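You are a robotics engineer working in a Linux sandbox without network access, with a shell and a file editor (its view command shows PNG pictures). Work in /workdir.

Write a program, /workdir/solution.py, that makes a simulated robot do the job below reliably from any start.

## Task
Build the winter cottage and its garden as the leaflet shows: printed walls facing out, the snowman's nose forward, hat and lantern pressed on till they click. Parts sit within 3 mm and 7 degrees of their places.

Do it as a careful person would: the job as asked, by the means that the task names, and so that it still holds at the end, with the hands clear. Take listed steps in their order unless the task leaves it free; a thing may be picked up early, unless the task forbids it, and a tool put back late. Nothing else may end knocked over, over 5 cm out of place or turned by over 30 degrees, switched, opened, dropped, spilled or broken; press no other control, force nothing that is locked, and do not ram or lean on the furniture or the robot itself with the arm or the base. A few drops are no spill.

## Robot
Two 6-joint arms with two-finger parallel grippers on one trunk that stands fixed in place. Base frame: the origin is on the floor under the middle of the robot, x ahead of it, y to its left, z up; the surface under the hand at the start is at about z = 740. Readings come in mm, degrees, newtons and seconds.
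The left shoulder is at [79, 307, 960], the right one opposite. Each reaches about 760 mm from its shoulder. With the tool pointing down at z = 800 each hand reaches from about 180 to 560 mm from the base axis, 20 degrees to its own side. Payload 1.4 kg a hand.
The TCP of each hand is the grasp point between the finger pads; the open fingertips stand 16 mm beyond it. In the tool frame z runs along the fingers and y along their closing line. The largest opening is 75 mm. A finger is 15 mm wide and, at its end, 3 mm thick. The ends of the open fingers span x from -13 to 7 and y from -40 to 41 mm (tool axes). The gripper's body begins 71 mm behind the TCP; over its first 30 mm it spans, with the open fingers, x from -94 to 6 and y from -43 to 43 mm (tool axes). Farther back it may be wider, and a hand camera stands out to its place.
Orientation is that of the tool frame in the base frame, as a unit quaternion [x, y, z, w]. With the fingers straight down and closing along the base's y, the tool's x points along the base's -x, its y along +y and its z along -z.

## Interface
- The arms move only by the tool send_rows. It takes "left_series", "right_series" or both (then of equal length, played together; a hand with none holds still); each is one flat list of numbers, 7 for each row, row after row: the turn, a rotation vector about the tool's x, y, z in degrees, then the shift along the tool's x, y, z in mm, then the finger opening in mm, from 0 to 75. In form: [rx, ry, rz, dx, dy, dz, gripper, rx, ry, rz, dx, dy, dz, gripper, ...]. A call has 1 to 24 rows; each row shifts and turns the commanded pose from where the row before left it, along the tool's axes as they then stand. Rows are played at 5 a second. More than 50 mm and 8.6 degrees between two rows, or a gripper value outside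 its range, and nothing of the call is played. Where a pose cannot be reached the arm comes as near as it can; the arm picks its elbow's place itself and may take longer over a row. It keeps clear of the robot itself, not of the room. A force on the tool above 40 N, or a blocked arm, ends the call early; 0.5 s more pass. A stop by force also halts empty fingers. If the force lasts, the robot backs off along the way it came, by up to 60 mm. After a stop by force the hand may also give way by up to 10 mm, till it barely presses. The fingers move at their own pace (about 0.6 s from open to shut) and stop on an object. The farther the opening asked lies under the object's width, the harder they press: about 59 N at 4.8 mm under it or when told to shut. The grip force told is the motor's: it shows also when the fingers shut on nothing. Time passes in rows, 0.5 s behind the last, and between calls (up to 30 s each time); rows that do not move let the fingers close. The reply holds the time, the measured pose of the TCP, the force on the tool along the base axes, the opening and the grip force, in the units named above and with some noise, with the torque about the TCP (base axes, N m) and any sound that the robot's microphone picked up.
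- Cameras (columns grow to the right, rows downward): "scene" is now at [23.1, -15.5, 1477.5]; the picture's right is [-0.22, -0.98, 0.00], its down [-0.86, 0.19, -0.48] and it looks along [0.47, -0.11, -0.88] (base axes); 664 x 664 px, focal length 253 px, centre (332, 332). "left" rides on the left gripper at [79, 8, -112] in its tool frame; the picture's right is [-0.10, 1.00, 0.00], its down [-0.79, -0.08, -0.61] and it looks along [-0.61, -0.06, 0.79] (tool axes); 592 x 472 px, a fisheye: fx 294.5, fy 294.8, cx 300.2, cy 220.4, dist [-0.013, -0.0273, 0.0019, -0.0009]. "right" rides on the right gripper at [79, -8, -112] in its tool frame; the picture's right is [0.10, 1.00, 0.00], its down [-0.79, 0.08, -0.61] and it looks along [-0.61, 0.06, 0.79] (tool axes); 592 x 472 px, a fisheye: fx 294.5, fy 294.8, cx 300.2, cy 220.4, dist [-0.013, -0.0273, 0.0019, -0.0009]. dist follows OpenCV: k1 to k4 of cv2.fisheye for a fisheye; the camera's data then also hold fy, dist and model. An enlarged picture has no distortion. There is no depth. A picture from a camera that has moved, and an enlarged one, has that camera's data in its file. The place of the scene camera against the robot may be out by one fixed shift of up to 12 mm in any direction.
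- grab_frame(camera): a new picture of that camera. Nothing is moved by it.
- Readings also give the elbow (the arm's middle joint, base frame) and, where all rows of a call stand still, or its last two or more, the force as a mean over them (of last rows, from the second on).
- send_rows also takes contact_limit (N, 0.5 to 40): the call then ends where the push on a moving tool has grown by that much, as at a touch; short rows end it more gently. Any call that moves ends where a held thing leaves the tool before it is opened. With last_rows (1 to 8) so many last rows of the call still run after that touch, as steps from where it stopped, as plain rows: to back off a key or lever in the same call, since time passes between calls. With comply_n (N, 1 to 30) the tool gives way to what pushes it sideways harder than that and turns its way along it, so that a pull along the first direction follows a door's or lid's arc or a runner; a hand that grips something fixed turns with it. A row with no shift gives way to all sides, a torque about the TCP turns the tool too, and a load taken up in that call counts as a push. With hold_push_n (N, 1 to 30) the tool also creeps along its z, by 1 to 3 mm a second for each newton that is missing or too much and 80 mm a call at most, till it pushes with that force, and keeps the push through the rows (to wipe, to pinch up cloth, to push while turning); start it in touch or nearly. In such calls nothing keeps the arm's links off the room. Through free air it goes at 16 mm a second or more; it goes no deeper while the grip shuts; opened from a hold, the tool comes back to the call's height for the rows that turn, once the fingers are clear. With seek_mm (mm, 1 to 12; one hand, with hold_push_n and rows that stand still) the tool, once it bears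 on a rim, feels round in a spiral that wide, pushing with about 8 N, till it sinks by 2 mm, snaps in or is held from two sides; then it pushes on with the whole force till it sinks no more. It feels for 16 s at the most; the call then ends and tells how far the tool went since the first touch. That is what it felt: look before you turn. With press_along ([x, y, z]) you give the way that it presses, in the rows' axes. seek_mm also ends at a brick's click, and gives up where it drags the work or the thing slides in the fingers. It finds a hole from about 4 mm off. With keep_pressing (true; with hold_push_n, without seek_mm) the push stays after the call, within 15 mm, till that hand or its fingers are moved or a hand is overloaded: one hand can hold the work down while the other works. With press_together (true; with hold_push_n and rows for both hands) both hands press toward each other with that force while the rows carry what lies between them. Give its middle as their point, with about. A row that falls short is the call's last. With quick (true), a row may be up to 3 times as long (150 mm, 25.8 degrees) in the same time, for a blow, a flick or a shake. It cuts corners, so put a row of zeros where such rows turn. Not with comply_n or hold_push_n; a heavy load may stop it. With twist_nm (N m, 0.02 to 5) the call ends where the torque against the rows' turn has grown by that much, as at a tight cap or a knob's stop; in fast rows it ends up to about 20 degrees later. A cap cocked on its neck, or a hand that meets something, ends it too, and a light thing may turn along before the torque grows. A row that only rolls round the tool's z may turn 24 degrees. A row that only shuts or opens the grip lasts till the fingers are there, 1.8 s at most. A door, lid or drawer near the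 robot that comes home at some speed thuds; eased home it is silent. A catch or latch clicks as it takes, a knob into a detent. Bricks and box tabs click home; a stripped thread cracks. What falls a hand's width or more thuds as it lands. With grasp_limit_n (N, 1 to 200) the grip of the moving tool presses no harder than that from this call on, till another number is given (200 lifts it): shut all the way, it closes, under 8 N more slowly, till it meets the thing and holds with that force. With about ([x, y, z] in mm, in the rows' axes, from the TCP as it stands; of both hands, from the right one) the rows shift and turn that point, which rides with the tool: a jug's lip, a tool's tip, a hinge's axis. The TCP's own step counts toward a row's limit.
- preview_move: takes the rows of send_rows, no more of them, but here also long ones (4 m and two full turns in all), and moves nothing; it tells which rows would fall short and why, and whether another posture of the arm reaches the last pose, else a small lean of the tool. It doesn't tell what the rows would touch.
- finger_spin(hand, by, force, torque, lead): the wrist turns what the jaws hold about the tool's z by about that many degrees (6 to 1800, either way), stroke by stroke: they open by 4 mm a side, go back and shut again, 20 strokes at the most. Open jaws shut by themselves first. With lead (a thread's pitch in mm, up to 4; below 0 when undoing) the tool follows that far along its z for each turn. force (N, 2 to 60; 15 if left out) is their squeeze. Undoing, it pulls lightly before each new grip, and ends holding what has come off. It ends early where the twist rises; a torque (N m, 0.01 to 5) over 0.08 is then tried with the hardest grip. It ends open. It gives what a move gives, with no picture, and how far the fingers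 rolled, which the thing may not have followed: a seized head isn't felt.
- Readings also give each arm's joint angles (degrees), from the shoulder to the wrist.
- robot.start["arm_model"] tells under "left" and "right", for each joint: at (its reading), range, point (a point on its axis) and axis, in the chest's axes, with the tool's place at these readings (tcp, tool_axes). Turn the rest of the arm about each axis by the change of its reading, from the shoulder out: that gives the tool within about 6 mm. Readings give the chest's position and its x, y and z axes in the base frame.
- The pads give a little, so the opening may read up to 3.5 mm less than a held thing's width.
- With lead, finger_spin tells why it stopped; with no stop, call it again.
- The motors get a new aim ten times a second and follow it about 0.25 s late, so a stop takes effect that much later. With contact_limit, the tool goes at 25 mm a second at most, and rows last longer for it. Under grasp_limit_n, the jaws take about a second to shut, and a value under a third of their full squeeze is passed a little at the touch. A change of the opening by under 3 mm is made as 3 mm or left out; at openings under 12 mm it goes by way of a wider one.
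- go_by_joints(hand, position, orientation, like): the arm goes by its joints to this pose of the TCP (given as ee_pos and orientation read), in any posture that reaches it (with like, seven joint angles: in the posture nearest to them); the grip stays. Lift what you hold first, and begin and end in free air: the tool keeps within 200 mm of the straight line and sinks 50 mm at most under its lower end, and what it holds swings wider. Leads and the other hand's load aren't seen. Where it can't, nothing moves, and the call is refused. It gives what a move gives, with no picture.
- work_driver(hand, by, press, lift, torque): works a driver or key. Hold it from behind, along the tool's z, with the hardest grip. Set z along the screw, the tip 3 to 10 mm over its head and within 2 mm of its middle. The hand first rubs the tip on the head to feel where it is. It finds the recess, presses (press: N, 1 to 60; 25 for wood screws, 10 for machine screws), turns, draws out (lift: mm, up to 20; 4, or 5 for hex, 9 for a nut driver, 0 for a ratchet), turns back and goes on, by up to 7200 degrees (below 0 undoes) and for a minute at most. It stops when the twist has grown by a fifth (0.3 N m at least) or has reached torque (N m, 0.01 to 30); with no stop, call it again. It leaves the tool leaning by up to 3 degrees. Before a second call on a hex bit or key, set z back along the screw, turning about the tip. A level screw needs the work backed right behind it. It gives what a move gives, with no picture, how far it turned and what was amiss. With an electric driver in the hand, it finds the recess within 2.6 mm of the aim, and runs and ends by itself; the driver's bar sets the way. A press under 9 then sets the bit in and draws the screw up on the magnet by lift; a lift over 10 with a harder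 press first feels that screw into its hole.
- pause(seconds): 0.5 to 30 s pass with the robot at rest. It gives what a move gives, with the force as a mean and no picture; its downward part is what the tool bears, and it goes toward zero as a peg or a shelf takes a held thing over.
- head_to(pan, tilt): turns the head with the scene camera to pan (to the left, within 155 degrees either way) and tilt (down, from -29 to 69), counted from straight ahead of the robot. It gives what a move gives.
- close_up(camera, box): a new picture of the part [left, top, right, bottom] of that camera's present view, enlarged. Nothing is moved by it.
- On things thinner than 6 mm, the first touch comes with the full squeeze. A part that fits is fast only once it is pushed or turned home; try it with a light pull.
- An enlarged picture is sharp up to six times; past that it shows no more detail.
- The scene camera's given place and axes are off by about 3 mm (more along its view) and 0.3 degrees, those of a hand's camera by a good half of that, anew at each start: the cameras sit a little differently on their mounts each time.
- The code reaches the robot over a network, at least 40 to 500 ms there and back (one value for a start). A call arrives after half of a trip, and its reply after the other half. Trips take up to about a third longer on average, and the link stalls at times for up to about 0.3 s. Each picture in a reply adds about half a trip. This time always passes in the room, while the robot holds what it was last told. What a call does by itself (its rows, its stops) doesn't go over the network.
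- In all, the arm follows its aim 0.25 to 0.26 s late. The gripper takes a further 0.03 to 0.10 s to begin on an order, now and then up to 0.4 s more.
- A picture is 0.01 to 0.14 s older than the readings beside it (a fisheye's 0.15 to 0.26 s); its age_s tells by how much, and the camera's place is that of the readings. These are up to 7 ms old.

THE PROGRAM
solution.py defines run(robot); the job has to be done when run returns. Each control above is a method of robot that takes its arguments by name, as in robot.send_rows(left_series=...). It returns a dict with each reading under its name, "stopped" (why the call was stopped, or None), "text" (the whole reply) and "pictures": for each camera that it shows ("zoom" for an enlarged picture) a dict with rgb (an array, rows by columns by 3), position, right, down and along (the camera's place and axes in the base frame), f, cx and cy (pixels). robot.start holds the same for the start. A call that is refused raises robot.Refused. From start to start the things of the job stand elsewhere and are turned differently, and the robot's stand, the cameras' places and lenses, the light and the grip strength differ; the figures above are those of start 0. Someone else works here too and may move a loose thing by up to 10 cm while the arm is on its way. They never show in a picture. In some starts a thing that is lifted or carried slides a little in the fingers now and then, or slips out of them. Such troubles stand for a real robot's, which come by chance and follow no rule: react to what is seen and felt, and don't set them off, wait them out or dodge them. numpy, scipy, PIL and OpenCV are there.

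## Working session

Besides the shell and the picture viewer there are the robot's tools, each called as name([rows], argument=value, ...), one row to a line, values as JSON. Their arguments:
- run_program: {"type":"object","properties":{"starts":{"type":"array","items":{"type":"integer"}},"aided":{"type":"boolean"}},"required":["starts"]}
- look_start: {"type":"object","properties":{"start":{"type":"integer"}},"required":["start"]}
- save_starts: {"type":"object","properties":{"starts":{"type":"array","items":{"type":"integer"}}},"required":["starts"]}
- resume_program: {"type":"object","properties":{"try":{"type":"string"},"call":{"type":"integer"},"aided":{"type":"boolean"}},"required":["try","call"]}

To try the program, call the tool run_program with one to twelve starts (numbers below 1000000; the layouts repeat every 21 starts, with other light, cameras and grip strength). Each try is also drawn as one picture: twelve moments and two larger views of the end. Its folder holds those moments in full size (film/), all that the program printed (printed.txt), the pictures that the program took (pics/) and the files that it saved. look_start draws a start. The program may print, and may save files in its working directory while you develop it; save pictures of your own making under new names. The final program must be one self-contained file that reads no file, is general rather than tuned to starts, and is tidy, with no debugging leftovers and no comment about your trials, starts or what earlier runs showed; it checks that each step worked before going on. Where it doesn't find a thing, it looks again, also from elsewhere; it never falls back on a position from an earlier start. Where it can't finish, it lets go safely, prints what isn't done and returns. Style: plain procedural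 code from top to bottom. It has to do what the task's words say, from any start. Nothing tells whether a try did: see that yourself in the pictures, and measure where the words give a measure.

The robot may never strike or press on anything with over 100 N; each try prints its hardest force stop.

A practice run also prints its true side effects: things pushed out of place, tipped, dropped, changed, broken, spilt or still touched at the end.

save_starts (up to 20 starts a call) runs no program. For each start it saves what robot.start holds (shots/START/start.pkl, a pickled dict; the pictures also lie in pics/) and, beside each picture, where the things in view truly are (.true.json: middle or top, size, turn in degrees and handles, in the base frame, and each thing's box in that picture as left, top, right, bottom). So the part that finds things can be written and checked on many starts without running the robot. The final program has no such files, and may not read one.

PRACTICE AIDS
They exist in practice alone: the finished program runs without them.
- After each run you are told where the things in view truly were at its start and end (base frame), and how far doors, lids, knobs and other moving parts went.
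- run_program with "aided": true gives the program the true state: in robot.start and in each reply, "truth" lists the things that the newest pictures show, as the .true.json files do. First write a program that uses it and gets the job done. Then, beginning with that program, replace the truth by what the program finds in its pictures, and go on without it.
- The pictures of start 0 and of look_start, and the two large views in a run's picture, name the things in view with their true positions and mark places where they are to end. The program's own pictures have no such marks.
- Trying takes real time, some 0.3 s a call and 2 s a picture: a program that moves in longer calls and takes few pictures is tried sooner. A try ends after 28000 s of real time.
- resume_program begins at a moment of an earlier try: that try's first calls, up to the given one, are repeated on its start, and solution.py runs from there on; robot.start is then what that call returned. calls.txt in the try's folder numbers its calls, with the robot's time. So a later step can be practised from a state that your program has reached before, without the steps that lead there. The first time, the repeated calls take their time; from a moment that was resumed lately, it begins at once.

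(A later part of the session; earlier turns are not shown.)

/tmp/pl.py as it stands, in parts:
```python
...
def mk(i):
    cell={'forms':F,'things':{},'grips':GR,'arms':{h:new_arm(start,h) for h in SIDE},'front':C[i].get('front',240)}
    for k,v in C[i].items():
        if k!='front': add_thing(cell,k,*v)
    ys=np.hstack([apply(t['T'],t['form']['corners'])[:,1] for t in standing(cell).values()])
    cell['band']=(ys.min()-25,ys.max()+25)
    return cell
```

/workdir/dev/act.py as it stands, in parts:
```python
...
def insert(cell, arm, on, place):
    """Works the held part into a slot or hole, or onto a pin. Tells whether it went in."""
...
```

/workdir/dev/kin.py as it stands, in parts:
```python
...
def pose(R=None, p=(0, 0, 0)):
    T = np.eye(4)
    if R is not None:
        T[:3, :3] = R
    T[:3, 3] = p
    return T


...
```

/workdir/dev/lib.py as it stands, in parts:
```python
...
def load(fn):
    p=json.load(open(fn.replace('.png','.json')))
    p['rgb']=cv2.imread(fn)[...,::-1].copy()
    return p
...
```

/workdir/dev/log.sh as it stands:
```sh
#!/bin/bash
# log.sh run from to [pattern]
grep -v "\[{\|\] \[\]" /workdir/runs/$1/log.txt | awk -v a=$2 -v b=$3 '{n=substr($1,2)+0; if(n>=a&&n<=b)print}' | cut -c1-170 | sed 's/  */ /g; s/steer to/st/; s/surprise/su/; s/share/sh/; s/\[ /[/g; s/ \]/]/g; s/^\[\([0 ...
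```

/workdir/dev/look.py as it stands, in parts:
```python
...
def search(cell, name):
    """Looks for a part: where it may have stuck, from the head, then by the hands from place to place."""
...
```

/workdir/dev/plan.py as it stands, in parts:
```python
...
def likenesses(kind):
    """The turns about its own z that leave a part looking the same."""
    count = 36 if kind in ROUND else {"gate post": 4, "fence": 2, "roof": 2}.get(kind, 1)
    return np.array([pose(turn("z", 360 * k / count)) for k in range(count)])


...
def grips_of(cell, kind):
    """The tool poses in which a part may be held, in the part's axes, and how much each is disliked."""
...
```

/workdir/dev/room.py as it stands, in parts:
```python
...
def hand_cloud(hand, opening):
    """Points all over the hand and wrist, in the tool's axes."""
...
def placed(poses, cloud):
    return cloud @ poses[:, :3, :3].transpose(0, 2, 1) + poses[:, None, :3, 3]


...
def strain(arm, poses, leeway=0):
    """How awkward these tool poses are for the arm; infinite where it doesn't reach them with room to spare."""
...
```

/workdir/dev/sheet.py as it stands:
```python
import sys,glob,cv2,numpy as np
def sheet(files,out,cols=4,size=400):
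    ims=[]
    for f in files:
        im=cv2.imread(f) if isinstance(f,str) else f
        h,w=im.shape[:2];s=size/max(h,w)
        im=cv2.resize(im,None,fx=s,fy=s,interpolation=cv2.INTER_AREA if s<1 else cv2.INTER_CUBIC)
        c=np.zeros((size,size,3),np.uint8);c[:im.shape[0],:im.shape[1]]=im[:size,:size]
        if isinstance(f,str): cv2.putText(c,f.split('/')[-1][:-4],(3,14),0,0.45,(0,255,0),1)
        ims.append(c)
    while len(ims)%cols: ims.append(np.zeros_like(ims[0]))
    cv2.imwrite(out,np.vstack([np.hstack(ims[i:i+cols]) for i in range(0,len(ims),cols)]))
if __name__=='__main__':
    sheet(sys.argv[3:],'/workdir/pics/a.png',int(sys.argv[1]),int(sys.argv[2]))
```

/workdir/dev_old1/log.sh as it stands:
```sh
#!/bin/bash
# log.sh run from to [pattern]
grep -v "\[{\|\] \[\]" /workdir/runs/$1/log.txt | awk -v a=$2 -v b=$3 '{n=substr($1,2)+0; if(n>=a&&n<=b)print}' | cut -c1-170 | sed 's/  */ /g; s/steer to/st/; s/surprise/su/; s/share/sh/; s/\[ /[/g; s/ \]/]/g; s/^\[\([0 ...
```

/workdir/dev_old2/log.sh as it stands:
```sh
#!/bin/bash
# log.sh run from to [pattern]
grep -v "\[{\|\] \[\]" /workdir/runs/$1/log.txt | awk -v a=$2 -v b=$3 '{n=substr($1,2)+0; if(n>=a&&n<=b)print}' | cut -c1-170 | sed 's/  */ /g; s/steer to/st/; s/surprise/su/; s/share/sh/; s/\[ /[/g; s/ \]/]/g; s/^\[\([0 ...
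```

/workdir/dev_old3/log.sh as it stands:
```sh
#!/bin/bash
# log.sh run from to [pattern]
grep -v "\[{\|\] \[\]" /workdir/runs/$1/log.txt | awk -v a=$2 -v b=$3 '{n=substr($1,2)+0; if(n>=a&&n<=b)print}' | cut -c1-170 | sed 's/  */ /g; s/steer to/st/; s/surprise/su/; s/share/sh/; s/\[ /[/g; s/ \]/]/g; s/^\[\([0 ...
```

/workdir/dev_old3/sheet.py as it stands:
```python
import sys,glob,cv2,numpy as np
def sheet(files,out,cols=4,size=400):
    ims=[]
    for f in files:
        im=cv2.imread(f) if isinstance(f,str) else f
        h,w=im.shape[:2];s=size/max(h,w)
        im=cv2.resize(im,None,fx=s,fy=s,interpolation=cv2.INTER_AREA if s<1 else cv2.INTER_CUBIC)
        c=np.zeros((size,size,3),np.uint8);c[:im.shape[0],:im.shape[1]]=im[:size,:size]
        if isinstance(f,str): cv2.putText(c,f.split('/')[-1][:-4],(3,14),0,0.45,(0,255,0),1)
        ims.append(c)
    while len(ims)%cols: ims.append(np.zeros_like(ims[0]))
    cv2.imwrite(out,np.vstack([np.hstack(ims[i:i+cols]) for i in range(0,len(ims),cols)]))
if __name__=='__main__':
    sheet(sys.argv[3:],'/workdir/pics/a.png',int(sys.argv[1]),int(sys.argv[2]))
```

View /workdir/pics/a.png

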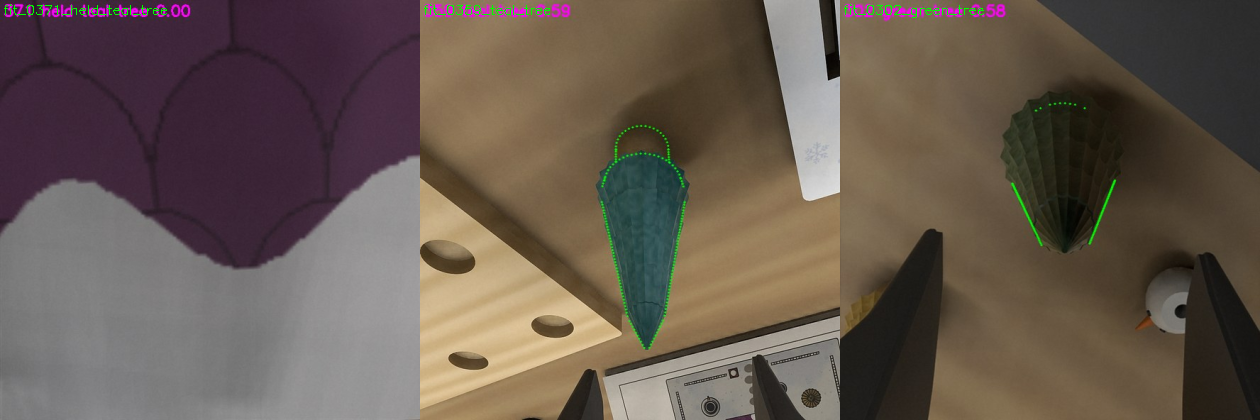

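```bash
cd /workdir; grep -c "LOST\|thud" runs/0{1[5-9],2}*/log.txt | grep -v ":0"; grep -h "LOST" runs/0{1[5-9],2}*/log.txt | head; grep -c "SLID" runs/028*/log.txt; cat /tmp/pl.py /tmp/pl2.py; cat dev/dev.py | sed -n 1,140p | cut -c1-170
```

```text
runs/022_start0/log.txt:1
runs/022_start1/log.txt:1
runs/022_start16/log.txt:1
runs/025_start0/log.txt:1
runs/028_start35/log.txt:1
runs/028_start25/log.txt:1
runs/028_start27/log.txt:1
runs/028_start28/log.txt:1
runs/028_start31/log.txt:2
runs/028_start35/log.txt:131
runs/028_start40/log.txt:2
import sys,time;sys.path.insert(0,'/workdir/dev')
from lib import *
F=kit_shapes();C=pickle.load(open('/tmp/cells.pkl','rb'));GR={}
start=pickle.load(open('/workdir/shots/0/start.pkl','rb'))
def mk(i):
    cell={'forms':F,'things':{},'grips':GR,'arms':{h:new_arm(start,h) for h in SIDE},'front':C[i].get('front',240)}
    for k,v in C[i].items():
        if k!='front': add_thing(cell,k,*v)
    ys=np.hstack([apply(t['T'],t['form']['corners'])[:,1] for t in standing(cell).values()])
    cell['band']=(ys.min()-25,ys.max()+25)
    return cell
import sys; sys.path.insert(0,'/tmp')
from pl import *
dx=float(sys.argv[1])
ab=lambda name:''.join(w[:2] for w in name.split())
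def tag(th,m):
    G=inv(th['T'])@m['tool']
    return '%s%s%.0f/%.0f'%(m['arm']['hand'][0].upper(),'e'*bool(th['kind']=='fence' and abs(G[1,1])<.5),np.degrees(np.arccos(-G[2,2])),m['cost'])
def clear(cell,*a):
    s=''
    for n in STEPS:
        m=plan_aside(cell,n,*a)
        if m: th=cell['things'][n]; s+='{%s:%s@%d,%d}'%(ab(n),tag(th,m),*m['stop'][1][:2,3]); th['T']=pose_on(cell,*m['stop'])
    return s
for i in (map(int,sys.argv[2:]) if len(sys.argv)>2 else range(20)):
    cell=mk(i);s='%d:'%i;t=time.time()
    for a in cell['arms'].values(): a['errors'][0]=dx
    s+=clear(cell)
    for k,name in enumerate(STEPS):
        th=cell['things'][name]
        s+=' '+ab(name)+'='
        b={'door gable':'rack','window gable':'base'}.get(name)
        T=plan_drag(cell,b) if b else None
        if T is not None:
            s+=clear(cell,b,T); h=plan_handle(cell,b,T)
            s+='[%s,%s,%.0f,%.0f]'%(b,h and ab(h[0]),(T-cell['things'][b]['T'])[0,3],heading(T)-heading(cell['things'][b]['T']))
            if h: move_board(cell,b,T)
        if th['T'] is None: s+='?'
        for leg in range(4 if th['T'] is not None else 0):
            m=plan_move(cell,name)
            if m is None:
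                maps=room_maps(cell,[name])
                s+='NONE(%d,%d)'%tuple(np.isfinite(grip_costs(cell,th['kind'],T,9,maps)[0]).sum() for T in (th['T'],pose_on(cell,*STEPS[name])));break
            s+=tag(th,m)
            th['T']=pose_on(cell,*m['stop'])
            if m['last leg']: break
            s+='>'
        th['T']=pose_on(cell,*STEPS[name]); th['on']='base'
    print(' '.join(w for w in s.split(' ') if not __import__('re').fullmatch(r'\w+=[LR]\d+/[0-7]|siwa.=L\d+/1\d>R\d+/\d',w)),'%.0fs'%(time.time()-t),flush=True)


# ---------------------------------------------------------------- DEV ONLY
import pickle, time, copy, sys, os
np.set_printoptions(precision=2, suppress=True, linewidth=200)
DEV = {"n": 0, "t": 0.0, "pics": 0, "truth": None, "log": []}


class Spy:
    def __init__(s, robot):
        s.robot = robot; s.Refused = robot.Refused; s.start = robot.start

    def __getattr__(s, name):
        f = getattr(s.robot, name)

        def call(**k):
            r = f(**k)
            DEV["n"] += 1
            DEV["pics"] += len(r.get("pictures", {}))
            DEV["t"] = r.get("t", DEV["t"])
            if r.get("truth"):
                DEV["truth"] = r["truth"]
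                for t in r["truth"]:
                    if "garden base" in t["name"]: DEV["base"] = t
            DEV["last"] = r if "t" in r else DEV.get("last")
            if r.get("stopped"): say("STOPPED", r["stopped"])
            for line in r["text"].split("\n"):
                if any(w in line for w in ("sound", "click", "thud", "heard")): say("TEXT", line)
            return r
        return call


def say(*a):
    with open("log.txt", "a") as f: print("[%d %.0fs]" % (DEV["n"], DEV["t"]), *a, file=f)


def trace(tag, found, views, form, T, screens):
    say("fit %-18s share %.2f n %d col %.2f surprise %.1f d" % (tag, found["share"], found["count"], found.get("colour", 0), found["surprise"]),
        found["twist"][:3].round(1), np.degrees(found["twist"][3:]).round(1), "sd", np.sqrt(np.diag(found["cov"])[:3]).round(2))
    versus(tag.replace("held ", ""), form, T)
    view = views[-1]
    im = view["rgb"].astype(np.uint8)[..., ::-1].copy()
    for u, v in project(view, visible_marks(form, T, view["T"][:3, 3], screens)[:, :3]):
        if 0 <= u < im.shape[1] - 1 and 0 <= v < im.shape[0] - 1: cv2.circle(im, (int(u * 8), int(v * 8)), 7, (0, 255, 0), -1, cv2.LINE_AA, 3)
    cv2.putText(im, "%d %s %.2f" % (DEV["n"], tag, found["share"]), (5, 22), 0, 0.7, (255, 0, 255), 2)
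    cv2.imwrite("fit_%04d_%s.jpg" % (DEV["n"], tag.replace(" ", "_")), im, [cv2.IMWRITE_JPEG_QUALITY, 88])
    DEV["log"].append({"n": DEV["n"], "tag": tag, "T": T, "cam": view["T"], "share": found["share"], "pic": DEV["pics"], "screens": [(t[1], t[2]) for t in screens[-2:]]})


def true_frame():
    b = DEV["base"]
    B = DEV["cell"]["things"]["base"]["T"]
    yaw = b["yaw"] + ((heading(B) - b["yaw"] + 90) // 180) * 180
    if abs(heading(B) - yaw) < 0.6: yaw = heading(B)
    return pose(turn("z", yaw), np.array(b["centre"]) + (0, 0, 9)) @ inv(B)


def versus(name, form, T):
    if "base" not in DEV or "cell" not in DEV: return
    T = true_frame() @ T
    c = apply(T, form["centre"])
    word = " ".join(w for w in name.split() if not w.isdigit()).replace(" tree", " paper tree")
    near = [t for t in DEV["truth"] if word in t["name"]]
    if not near: return
    t = min(near, key=lambda t: np.linalg.norm(c - t["centre"]))
    z = apply(T, form["corners"])[:, 2]
    say("vs", name, "true-mine", (t["centre"] - c).round(1), "tilt %d/%.0f" % (t["tilt"], np.degrees(np.arccos(min(1, T[2, 2])))),
        "yaw %d/%.0f" % (t["yaw"], heading(T)), "foot,top", (np.array(t["foot_top_z"]) - (z.min(), z.max())).round(1))


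def trace_board(tag, found, arm, views, marks, pivot):
    say("fit %-18s share %.2f n %d surprise %.1f d" % (tag, found["share"], found["count"], found["surprise"]),
        found["twist"][:3].round(1), np.degrees(found["twist"][3:]).round(1))
    DEV["log"].append({"n": DEV["n"], "tag": "board " + tag, "hand": arm["hand"], "q": arm["q"], "way": arm["way"], "seat": arm["seat"], "holds": arm["holds"],
                       "cam": views[0]["T"], "T": found["T"], "cov": found["cov"], "pivot": pivot, "share": found["share"], "twist": found["twist"], "pic": DEV["pics"]})
    if found["share"] > 0.7 and not SAVE_BASE: return
    view = views[0]
    im = view["rgb"].astype(np.uint8)[..., ::-1].copy()
    for u, v in project(view, marks(view, found["T"])[:, :3]):
        if 0 <= u < im.shape[1] - 1 and 0 <= v < im.shape[0] - 1: cv2.circle(im, (int(u * 8), int(v * 8)), 5, (0, 255, 0), -1, cv2.LINE_AA, 3)
    cv2.imwrite("fit_%04d_%s.jpg" % (DEV["n"], tag), im, [cv2.IMWRITE_JPEG_QUALITY, 88])


def trace_miss(arm, T):
    d = tool_pose(arm) @ inv(T)
    say("miss", (tool_pose(arm)[:3, 3] - T[:3, 3]).round(1), np.degrees(rotvec(d[:3, :3])).round(1))


def trace_inch(arm, miss):
    extra = ()
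    if "asked" in arm: extra = ("asked", arm.pop("asked").round(2), "got", (arm["q"] - DEV["q0"]).round(2))
    DEV["q0"] = arm["q"]
    say("inch %.2f" % np.linalg.norm(miss), miss.round(1), *extra)


def checkpoint(cell, tag):
    DEV["cell"] = cell
    state = {k: v for k, v in cell.items() if k not in ("robot", "forms", "grips")}
    state["things"] = {n: {k: v for k, v in t.items() if k not in ("form", "relief")} for n, t in cell["things"].items()}
    state["arms"] = {h: dict(a, lens=dict(a["lens"], rgb=np.broadcast_to(0, a["lens"]["rgb"].shape).shape)) for h, a in cell["arms"].items()}
    cell["robot"].pause(seconds=0.5)
    state["t"] = DEV["t"]
    pickle.dump(state, open("cp_%d.pkl" % DEV["n"], "wb"))
    pickle.dump(DEV["log"], open("fits.pkl", "wb"))
    say("CHECKPOINT", tag, "cpu %.0f" % time.process_time(), "MB", __import__("resource").getrusage(0).ru_maxrss // 1024)


def restore(robot, path, n):
    cell = pickle.load(open(path, "rb"))
    cell.update(robot=robot, forms=kit_shapes(), grips={})
    for t in cell["things"].values(): t["form"] = cell["forms"][t["kind"]]
    for a in cell["arms"].values(): a["lens"]["rgb"] = np.zeros(a["lens"]["rgb"], np.uint8)
    DEV["n"] = n
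    DEV["cell"] = cell
    return cell


def truth(word):
    return [{k: t[k] for k in ("name", "centre", "yaw", "tilt", "foot_top_z")} for t in DEV["truth"] or [] if word in t["name"]]


def which_start(robot):
    d = pickle.load(open("/workdir/dev/starts.pkl", "rb"))
    v = robot.start["right_ee_pos"] + robot.start["left_ee_pos"] + robot.start["head pan, tilt"]
    return min(d, key=lambda i: np.abs(np.array(d[i]) - v).sum())


def run(robot):
    import traceback
    try:
        experiment(Spy(robot))
    except Exception:
        say("CRASH", traceback.format_exc().split("solution.py")[-1][:400])
        open("crash.txt", "w").write(traceback.format_exc())
```

```bash
cd /workdir; sed -n '/^def head_shape/,/^def /p;/^def hand_shape/,/^def /p;/^def turned_shape/,/^def /p;/^def covered/,/^def /p' dev/shapes.py dev/geo.py | cut -c1-170; sed -n 150,168p dev/shapes.py; ls shots | tr '\n' ' '
```

```text
def head_shape():
    nose = apply(pose(turn("x", 90), (0, 0, 8.3)), np.vstack([ring(2.2, 10.5, 8), ring(0.5, 17, 8)]))
    marks = [line_marks((2.1 * s, -11, 8.3), (0.5 * s, -17, 8.3), 0.5) for s in (-1, 1)]
    for s in (-1, 1):
        eye = pose(turn("z", 22.5 * s) @ turn("x", 71), (0, 0, 8.5))
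        rim = circle_marks(1.15, 11.15, bright=-1)
        marks.append(np.hstack([apply(eye, rim[:, :3]), rim[:, 3:] @ np.kron(np.eye(2), eye[:3, :3].T)]))
    form = turned_shape([(ball(11, 8.5, 0, 17), "white")], [(7, 17), (2.4, 17)], [(nose, "orange")], marks, 1.0)
    paint(form, "", -3.5, 3.5, -3.5, 3.5, -1, 18)
    for x in (-4.2, 4.2):
        paint(form, "black", x - 0.7, x + 0.7, -12, -5, 11.4, 12.8)
    paint(form, "black", -1.6, 1.6, -1.6, 1.6, -1, 18)
    return form


def gate_post_shape():
def hand_shape(hand, opening):
    y = 8 * SIDE[hand]
    pieces = finger_corners(-1, opening) + finger_corners(1, opening)
    pieces += [box(-94, 6, -43, 43, -88, -66), np.vstack([ring(30, z, 8, (-44, 0)) for z in (-145, -88)]),
               box(-20, 72, y - 8, y + 8, -128, -117)]
    return whole([solid(corners) for corners in pieces], [], [], None, [])


def building_steps():
def turned_shape(sections, circles, pieces=(), marks=(), step=2.0):
    """A round part. sections: convex (radius, height) profiles with materials; circles: its sharp rims."""
    contour, pieces = [], list(pieces)
    for profile, material in sections:
        pieces.append((np.vstack([ring(r, z, 20) for r, z in profile]), material))
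        for (r0, z0), (r1, z1) in zip(profile, profile[1:]):
            length = np.hypot(r1 - r0, z1 - z0)
            n = max(1, int(round(length / 1.2)))
            for t in (np.arange(n) + 0.5) / n:
                contour.append((r0 + t * (r1 - r0), z0 + t * (z1 - z0), (z1 - z0) / length, (r0 - r1) / length))
    marks = list(marks) + [circle_marks(r, z, step=1.4) for r, z in circles]
    return shape(pieces, marks, contour, step)


def joined(members):
def covered(screens, eye, points):
    """screens: (shape, pose, margin) of everything that may stand in the way."""
    out = np.zeros(len(points), bool)
    rays = points - eye
    squares = (rays * rays).sum(1)
    for form, T, margin in screens:
        middle = apply(T, form["centre"]) - eye
        t = np.clip(rays @ middle / squares, 0, 1)
        near = np.nonzero(~out & (np.linalg.norm(t[:, None] * rays - middle, axis=1) < form["radius"] + abs(margin)))[0]
        if len(near):
            back = inv(T)
            out[near] = hidden(form["solids"], apply(back, eye), apply(back, points[near]), margin)
    return out


def visible_marks(form, T, eye, screens=()):
        "fence": fence_shape(), "roof": roof_shape(), "gate post": gate_post_shape(), "snowman head": head_shape(),
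        "green tree": tree_shape("green", 16, 97), "teal tree": tree_shape("teal", 14, 79),
        "gold tree": tree_shape("gold", 12, 61),
        "tea light": turned_shape([(tube(18, 0, 17), "white"), ([(2, 17), (4, 24), (3, 30), (0.5, 36)], "orange")],
                                  [(18, 0), (18, 17)]),
        "snowman body": turned_shape([(tube(9, 0, 13), "white"), (ball(14.3, 25.5, 13, 37), "white"),
                                      (tube(9.6, 37, 39.5), "red"), (tube(2, 39.5, 63.5), "")],
                                     [(9, 0), (9.6, 37), (9.6, 39.5), (2, 63.5)]),
        "lamp post": turned_shape([(tube(9, 0, 13), "black"), ([(5.2, 13), (5.2, 25), (3.3, 30)], "black"),
                                   (tube(3.3, 30, 62), "black"), (tube(4.7, 62, 64.5), "black"),
                                   (tube(2, 64.5, 70), "black")], [(9, 0), (9, 13), (4.7, 62), (4.7, 64.5), (2, 70)]),
        "hat": turned_shape([(tube(10.5, 0, 1.6), "black"), ([(6.6, 1.6), (7, 13.5)], "black")],
                            [(10.5, 0), (10.5, 1.6), (7, 13.5)], step=1.5),
        "lantern": turned_shape([(tube(7, 0, 9), "yellow"), ([(7, 9), (7.8, 14)], "yellow"),
                                 ([(8.8, 14), (8.8, 15), (1.5, 21)], "black")], [(7, 0), (3, 0), (7.8, 14), (8.8, 14)], step=1.5)}


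def finger_corners(sign, opening):
    tip = [(16, -3, 3), (-4, -22, 6), (-30, -46, 13)]
0 1 10 11 12 13 14 15 16 17 18 19 2 3 4 5 6 7 8 9 
```

```bash
cd /workdir; cat > /tmp/st.py <<'E'
import re,glob,numpy as np,json
good={};bad=[]
for f in sorted(glob.glob('runs/02[58]*/log.txt')):
    L=open(f).read().split('\n')
    for a,b in zip(L,L[1:]):
        m=re.match(r'\[(\d+) \d+s\] fit (roof|\w+ tree|tea light|snowman \w+|lamp post|lantern|hat) +share (\S+) n (\d+) col (\S+)',a)
        v=re.search(r'true-mine \[(.*?)\]',b)
        if m and v and not ('35' in f and int(m[1])>680):
            d=np.array(v[1].split(),float)
            if np.linalg.norm(d)<9: good.setdefault(m[2],[]).append((float(m[3]),float(m[5])))
            else: bad.append((m[2],float(m[3]),float(m[5])))
for k,v in good.items():
    v=np.array(v); print(k,len(v),'share',np.sort(v[:,0])[:6],'col',np.sort(v[v[:,1]>0,1])[:4])
print(sorted(bad,key=lambda b:-b[1])[:14])
for i in range(20):
    t=json.load(open(glob.glob('shots/%d/pics/*scene.true.json'%i)[0]))
    t=t['things'] if isinstance(t,dict) and 'things' in t else t
    seen={x['name']:x for x in t}
    for p in glob.glob('shots/%d/pics/*.true.json'%i):
        u=json.load(open(p)); u=u['things'] if isinstance(u,dict) and 'things' in u else u
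        seen.update({x['name']:x for x in u})
    key='centre' if 'centre' in t[0] else 'middle'
    print(i,len(seen),[(n.split()[-1] if 'tree' not in n else n.split()[0],round(x[key][0]),round(x[key][1])) for n,x in seen.items() if key in x and x[key][0]<235],end=' | ')
E
python3 /tmp/st.py; python3 - <<'E'
import pickle,numpy as np
C=pickle.load(open('/tmp/cells.pkl','rb'))
print()
for i,c in (C.items() if isinstance(C,dict) else enumerate(C)):
    print(i,[(k,None if v[1] is None else tuple(v[1][:2,3].round().astype(int).tolist())) for k,v in c.items() if k!='front' and (v[1] is None or v[1][0,3]<225)],end=' | ')
E
```

```text
snowman head 56 share [0.34 0.35 0.36 0.37 0.38 0.39] col [0.1  0.15 0.16 0.18]
tea light 16 share [0.14 0.16 0.37 0.59 0.71 0.71] col [0.18 0.18 0.19 0.29]
roof 23 share [0.33 0.34 0.39 0.71 0.73 0.74] col [0.24 0.27 0.27 0.81]
green tree 38 share [0.37 0.46 0.48 0.48 0.48 0.5 ] col [0.32 0.33 0.34 0.34]
teal tree 19 share [0.45 0.48 0.48 0.5  0.54 0.54] col [0.75 0.79 0.8  0.81]
gold tree 20 share [0.14 0.18 0.2  0.33 0.39 0.41] col [0.06 0.09 0.13 0.15]
snowman body 38 share [0.1  0.45 0.61 0.63 0.64 0.64] col [0.06 0.16 0.18 0.18]
lamp post 11 share [0.3  0.35 0.39 0.41 0.41 0.41] col [0.57 0.59 0.6  0.65]
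[('snowman head', 0.62, 0.7), ('green tree', 0.43, 0.85), ('snowman head', 0.37, 0.35), ('snowman head', 0.32, 0.19), ('roof', 0.3, 0.77), ('snowman head', 0.28, 0.16), ('snowman body', 0.28, 0.25), ('gold tree', 0.28, 0.15), ('tea light', 0.27, 0.63), ('snowman head', 0.26, 0.32), ('gold tree', 0.26, 0.13), ('gold tree', 0.26, 0.2), ('tea light', 0.25, 0.41), ('gold tree', 0.25, 0.37)]
0 12 [] | 1 12 [] | 2 12 [] | 3 12 [('light', 223, -159)] | 4 12 [('roof', 232, 149), ('head', 228, -173)] | 5 12 [] | 6 12 [] | 7 12 [('roof', 219, 223), ('light', 190, 113), ('green', 198, -282), ('head', 220, -223)] | 8 12 [] | 9 12 [] | 10 12 [('roof', 223, 216), ('light', 218, 92), ('gold', 201, -234)] | 11 12 [] | 12 12 [] | 13 12 [] | 14 12 [] | 15 12 [] | 16 12 [] | 17 12 [] | 18 12 [('head', 232, -391)] | 19 12 [('gold', 217, -119), ('head', 217, 46)] | 
0 [] | 1 [] | 2 [('hat', (198, -248))] | 3 [('tea light', (224, -160)), ('lamp post', None)] | 4 [('lantern', (217, -36))] | 5 [] | 6 [] | 7 [('roof', (219, 222)), ('green tree', (200, -283)), ('tea light', (190, 113)), ('snowman head', (218, -223))] | 8 [] | 9 [] | 10 [('roof', (224, 217)), ('tea light', (219, 92)), ('gold tree', (201, -234))] | 11 [] | 12 [] | 13 [] | 14 [] | 15 [] | 16 [] | 17 [] | 18 [] | 19 [('gold tree', (218, -117)), ('snowman head', None), ('lantern', (224, -73))] | 
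```

```bash
cd /workdir; R=runs/028_start31; dev/log.sh 028_start31 690 698 | cut -c1-140; ls $R/fit_069*; python3 dev/sheet.py 2 560 $(ls $R/fit_069*hat* | head -1) $(ls $R/film/* | tail -1); sed -n 1,112p dev/kin.py | cut -c1-150 | sed -n '/^JOINT_RANGE/p;/^REACH/p;/^def wrist_place/,/^def inverse/p'
```

```text
693 fit holder sh 0.73 n 43 su 0.4 d [-0.4 0.5 -0.1] [0.1 0.1 0.1]
693 search hat [169.39 -346.54 740.] 0.41 [170.43 -345.99 739.93] None
696 fit base sh 0.92 n 121 su 0.7 d [-0.8 -0.4 0.2] [-0. 0.1 0.1]
697 fit hat sh 0.77 n 115 col 0.68 su 0.4 d [-0.3 0.1 -0.1] [-0. -0. -0.]
697 NO PLAN hat
697 RESULT hat False
698 CHECKPOINT gate post 1 cpu 139 MB 233
698 plan gate post 1 right goal 3.0 [6. 14. 140. 6. 90. 1.]
runs/028_start31/fit_0697_hat.jpg
JOINT_RANGE = np.array([[-148, 173], [-88, 118], [2, 175], [-88, 88], [2, 178], [-118, 118.0]])
REACH = 512.0
def wrist_place(hand, T):
    """Tool poses as: first joint, reach and height of the fourth joint, its pitch, fifth and sixth joint."""
    s = SIDE[hand]
    wrist = T[..., :3, 3] - 44 * T[..., :3, 0] - 166.3 * T[..., :3, 2] - (60, 300 * s, 960)
    azimuth = np.arctan2(wrist[..., 1], wrist[..., 0])
    c, n = np.cos(azimuth)[..., None], np.sin(azimuth)[..., None]
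    out, aside, up = c * T[..., 0, :3] + n * T[..., 1, :3], c * T[..., 1, :3] - n * T[..., 0, :3], T[..., 2, :3]
    pitch = np.arctan2(out[..., 2], up[..., 2]) % (2 * np.pi)
    hinge = np.cos(pitch)[..., None] * out - np.sin(pitch)[..., None] * up
    return np.stack([np.degrees(-s * azimuth), np.hypot(wrist[..., 0], wrist[..., 1]) - 20 - 74 * np.sin(pitch),
                     wrist[..., 2] - 74 * np.cos(pitch), np.degrees(pitch),
                     np.degrees(np.arccos(np.clip(-s * aside[..., 2], -1, 1))),
                     np.degrees(np.arctan2(s * hinge[..., 1], hinge[..., 0]))], -1)


def joints_at(place):
    """Joint angles, elbow up, for such a place; one that is too far is drawn in at the same height."""
    q1, r, h, pitch, q5, q6 = np.moveaxis(place, -1, 0)
    r = np.minimum(r, np.sqrt(np.maximum((REACH + 2) ** 2 - h * h, 1)))
    c = np.clip((r * r + h * h - UPPER ** 2 - FORE ** 2) / (2 * UPPER * FORE), -1, 1)
    q2 = np.degrees(np.arctan2(r, h) - np.arctan2(FORE * np.sqrt(1 - c * c), UPPER + FORE * c))
    q3 = np.degrees(np.arccos(c) + BEND)
    return np.stack([q1, q2, q3, pitch - q2 - q3, q5, q6], -1)


def inverse(hand, T):
```

View /workdir/pics/a.png

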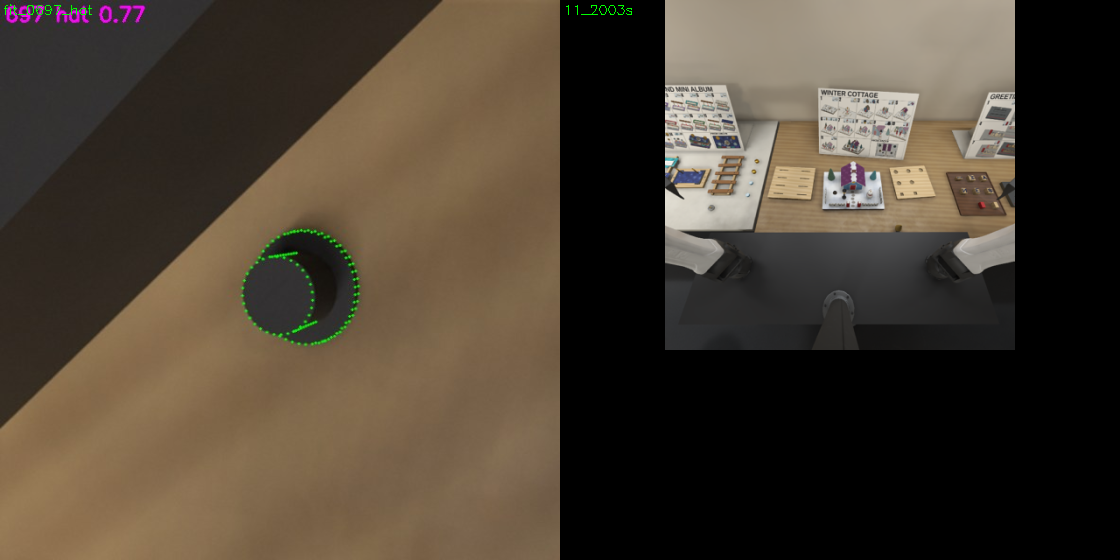

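```bash
cd /workdir; cat > /tmp/t1.py <<'E'
import sys; sys.path.insert(0,'/tmp')
from pl import *
cell=mk(10); arm=cell['arms']['right']
for dx in (0,12):
  arm['errors'][0]=dx
  for P in ((170,-346),(170,-150)):
    T=pose(None,P+(740,))
    G,c=grips_of(cell,'hat')
    poses=(T@likenesses('hat')@G[:,None])
    cloud=hand_cloud('right',25)
    out=[]
    for g in range(len(G)):
        st=strain(arm,poses[g])
        for k in np.nonzero(np.isfinite(st))[0]:
            p=placed(poses[g,k][None],cloud)[0]
            if p[:,2].min()<741: continue
            x,y,z=p.T
            d=np.hypot(np.maximum(x-164,0),np.maximum(np.maximum(789-z,z-860),0)); d=np.minimum(d,np.where(z<1020,np.hypot(x-72,abs(y)-300)-54,99))
            col=(x[z<860].min()-164)
            out.append((round(d.min(),1),round(np.degrees(np.arccos(-G[g][2,2]))*np.sign(G[g][0,2])),k*10,round(st[k],1),round(col),poses[g,k][:3,2].round(2).tolist(),poses[g,k][:3,0].round(1).tolist()))
    out.sort(reverse=True)
    print(dx,P,len(out)); [print('  ',*o) for o in out[:40:8]]
E
python3 /tmp/t1.py | sed 's/np.float64//g'
```

```text
0 (170, -346) 278
   20.8 -35 0 0.2 -2 [-0.57, 0.0, -0.82] [-0.8, 0.0, 0.6]
   13.2 -35 340 0.2 -7 [-0.54, 0.2, -0.82] [-0.8, 0.3, 0.6]
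   8.5 -20 10 0.1 -5 [-0.34, -0.06, -0.94] [-0.9, -0.2, 0.3]
   3.5 -35 320 0.2 -11 [-0.44, 0.37, -0.82] [-0.6, 0.5, 0.6]
   0.5 -30 320 0.1 -11 [-0.38, 0.32, -0.87] [-0.7, 0.6, 0.5]
0 (170, -150) 330
   20.8 -35 0 0.4 -2 [-0.57, 0.0, -0.82] [-0.8, 0.0, 0.6]
   13.2 -35 340 0.4 -7 [-0.54, 0.2, -0.82] [-0.8, 0.3, 0.6]
   8.8 -35 30 0.5 -9 [-0.5, -0.29, -0.82] [-0.7, -0.4, 0.6]
   5.4 -15 350 0.2 -5 [-0.25, 0.04, -0.97] [-1.0, 0.2, 0.3]
   2.5 -5 0 0.1 -1 [-0.09, 0.0, -1.0] [-1.0, 0.0, 0.1]
12 (170, -346) 226
   20.8 -35 0 0.2 -2 [-0.57, 0.0, -0.82] [-0.8, 0.0, 0.6]
   13.2 -35 340 0.2 -7 [-0.54, 0.2, -0.82] [-0.8, 0.3, 0.6]
   8.5 -20 10 0.1 -5 [-0.34, -0.06, -0.94] [-0.9, -0.2, 0.3]
   3.5 -35 320 0.2 -11 [-0.44, 0.37, -0.82] [-0.6, 0.5, 0.6]
   0.5 -30 320 0.1 -11 [-0.38, 0.32, -0.87] [-0.7, 0.6, 0.5]
12 (170, -150) 320
   20.8 -35 0 0.3 -2 [-0.57, 0.0, -0.82] [-0.8, 0.0, 0.6]
   13.2 -35 340 0.3 -7 [-0.54, 0.2, -0.82] [-0.8, 0.3, 0.6]
   8.8 -35 30 0.4 -9 [-0.5, -0.29, -0.82] [-0.7, -0.4, 0.6]
   5.4 -15 350 0.2 -5 [-0.25, 0.04, -0.97] [-1.0, 0.2, 0.3]
   2.5 -5 0 0.1 -1 [-0.09, 0.0, -1.0] [-1.0, 0.0, 0.1]
```

```bash
cd /workdir; dev/log.sh 028_start35 200 292 | grep -v "^[0-9]* \(inch\|fit holder\|fit rack\|dip\|fit base\)" | cut -c1-125 | sed 's/np.float64//g' | head -48; grep front runs/028_start35/log.txt | cut -c1-200
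```

```text
200 ASTRAY right wanted [12. 58.4 55.6 46.3 49.3 -71.8] off [-0.1 -0.4 -0.6 0.3 0.1 -0.] 7.1
203 touch -1.0 trim [0.1 -0.1 -1.]
204 st [0. 0. 4.] off [0.8 -0.7 0.8] [4.5, -0.5, 3.6] 2.2
205 st [0.4 -0.3 -2.] off [-0.4 -0.3 1.] [-13.2, -1.5, 0.4] 2.2
205 IN window gable attempt 0 high 1.0
208 ASTRAY right wanted [13.2 67.9 25. 73.6 52.2 -73.1] off [-0.1 -0.7 0. -0.5 -0.1 0.] 7.2
210 ASTRAY right wanted [13.1 67.9 25. 73.6 52.2 -73.1] off [-0.1 0.6 -2.1 0.6 -0.1 -0.] 5.7
213 fit window gable sh 0.29 n 282 col 0.00 su 0.5 d [-0.4 -0. -0.3] [0. -0.5 -0.1]
213 vs window gable true-mine [-3.1 -0.1 0.3] tilt 4/1 yaw 90/90 foot,top [1.4 0.3]
216 fit window gable sh 0.80 n 184 col 0.00 su 1.8 d [-2.8 0.2 -0.4] [-0.1 -3.5 0.1]
216 vs window gable true-mine [-0.7 -0.3 0.4] tilt 4/4 yaw 90/90 foot,top [1.4 0.4]
216 check window gable shift 2.8 angle 3.5 [0.2 0.1 0.1 0.1 0.3 0.2]
220 fit window gable sh 0.94 n 201 col 0.00 su 2.0 d [-3.1 0.1 -0.] [0. -3.7 0.]
220 vs window gable true-mine [-0.4 -0.2 0.] tilt 4/4 yaw 90/90 foot,top [1. 0.]
220 check window gable shift 3.1 angle 3.7 [0.2 0.1 0.2 0.1 0.1 0.1]
220 BAD window gable 2
220 ADJUST window gable right 8.1
223 fit window gable sh 0.98 n 141 col 0.00 su 0.7 d [0.1 -0.1 -0.] [0.1 -0.2 0.]
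223 vs window gable true-mine [-0.5 -0.1 0.] tilt 4/4 yaw 90/90 foot,top [1.1 0.1]
227 gripped window gable 2.2 37.0
228 st [0. 0. -0.5] off [1.6 0.9 -1.9] [8.7, 0.9, 1.5] 2.2
233 fit window gable sh 0.92 n 102 col 0.00 su 2.9 d [4. 0.3 -0.4] [-0. 4.7 0.2]
233 vs window gable true-mine [-0.5 -0.5 0.4] tilt 4/5 yaw 90/90 foot,top [1.3 0.5]
233 check window gable shift 4.0 angle 4.7 [0.1 0.2 0.9 0.3 0.1 0.1]
236 fit window gable sh 0.83 n 202 col 0.00 su 2.1 d [3.1 -0.2 0.1] [0.1 3.7 0.]
236 vs window gable true-mine [0.4 0. -0.1] tilt 4/4 yaw 90/90 foot,top [0.9 -0.1]
236 check window gable shift 3.1 angle 3.7 [0.2 0.1 0.1 0.1 0.2 0.2]
236 BAD window gable 2
236 ADJUST window gable right 14.3
237 ASTRAY right wanted [3.9 77.1 25.2 74.2 40.4 96.2] off [-0.1 -1.2 0.3 -0.7 -0.8 -0.1] 12.4
241 fit window gable sh 0.55 n 143 col 0.00 su 2.3 d [-1.5 0.8 0.2] [-0.6 -2.3 -0.3]
241 vs window gable true-mine [-1.1 -0.7 -0.3] tilt 0/2 yaw 90/90 foot,top [-0.1 -0.3]
242 ASTRAY right wanted [3.9 76.3 39.5 56.5 40.8 97.] off [-0.1 -0.1 -0.7 -2. -0.1 0.3] 9.9
244 ASTRAY right wanted [4. 76.4 39.7 56.7 40.8 97.] off [-0. -0.2 0.1 -3. -0.1 0.4] 8.7
246 ASTRAY right wanted [3.8 76.5 39.9 56.3 40.1 96.9] off [-0. -0.1 -0.8 -1.9 0.6 0.3] 9.6
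248 ASTRAY right wanted [3.9 76.6 39.9 56.4 40.1 96.9] off [-0.1 -0.2 -0.1 -2.5 -0.2 0.2] 8.6
250 ASTRAY right wanted [3.7 77.1 39.6 56.3 38.9 96.6] off [-0.2 -0.4 -0. -2.6 -0.3 0.3] 10.2
252 ASTRAY right wanted [3.7 77.1 39.6 56.4 38.9 96.6] off [-0.2 0. -0.7 -1.9 0.1 0.1] 8.8
253 MISSED window gable
254 ASTRAY right wanted [3.3 72.7 35. 62.4 39. 96.9] off [0.1 -0.9 0.6 -1.2 0.1 0.1] 5.9
256 ADJUST window gable right 14.2
260 fit window gable sh 0.83 n 296 col 0.00 su 2.4 d [-1.6 -0.1 -0.1] [0. -1.4 0.4]
260 vs window gable true-mine [-0.4 -0.6 -0.1] tilt 0/0 yaw 90/90 foot,top [0. -0.1]
264 gripped window gable 2.2 36.9
265 st [0. 0. -0.5] off [-0.9 4.5 -0.8] [-1.6, 0.5, 2.4] 2.2
270 fit window gable sh 0.93 n 292 col 0.00 su 1.9 d [-2. 0. 0.3] [-0. -3. 0.2]
270 vs window gable true-mine [-1.5 -0.2 -0.3] tilt 3/3 yaw 90/90 foot,top [0.8 -0.3]
270 check window gable shift 2.1 angle 3.0 [0. 0.4 0.4 0.3 0.1 0.1]
[48 123s] front 270.0 band (np.float64(-520.2480538427982), np.float64(272.8305712958377)) [array([ 4.,  8., -3.]), array([ 7.,  1., -0.])]
```

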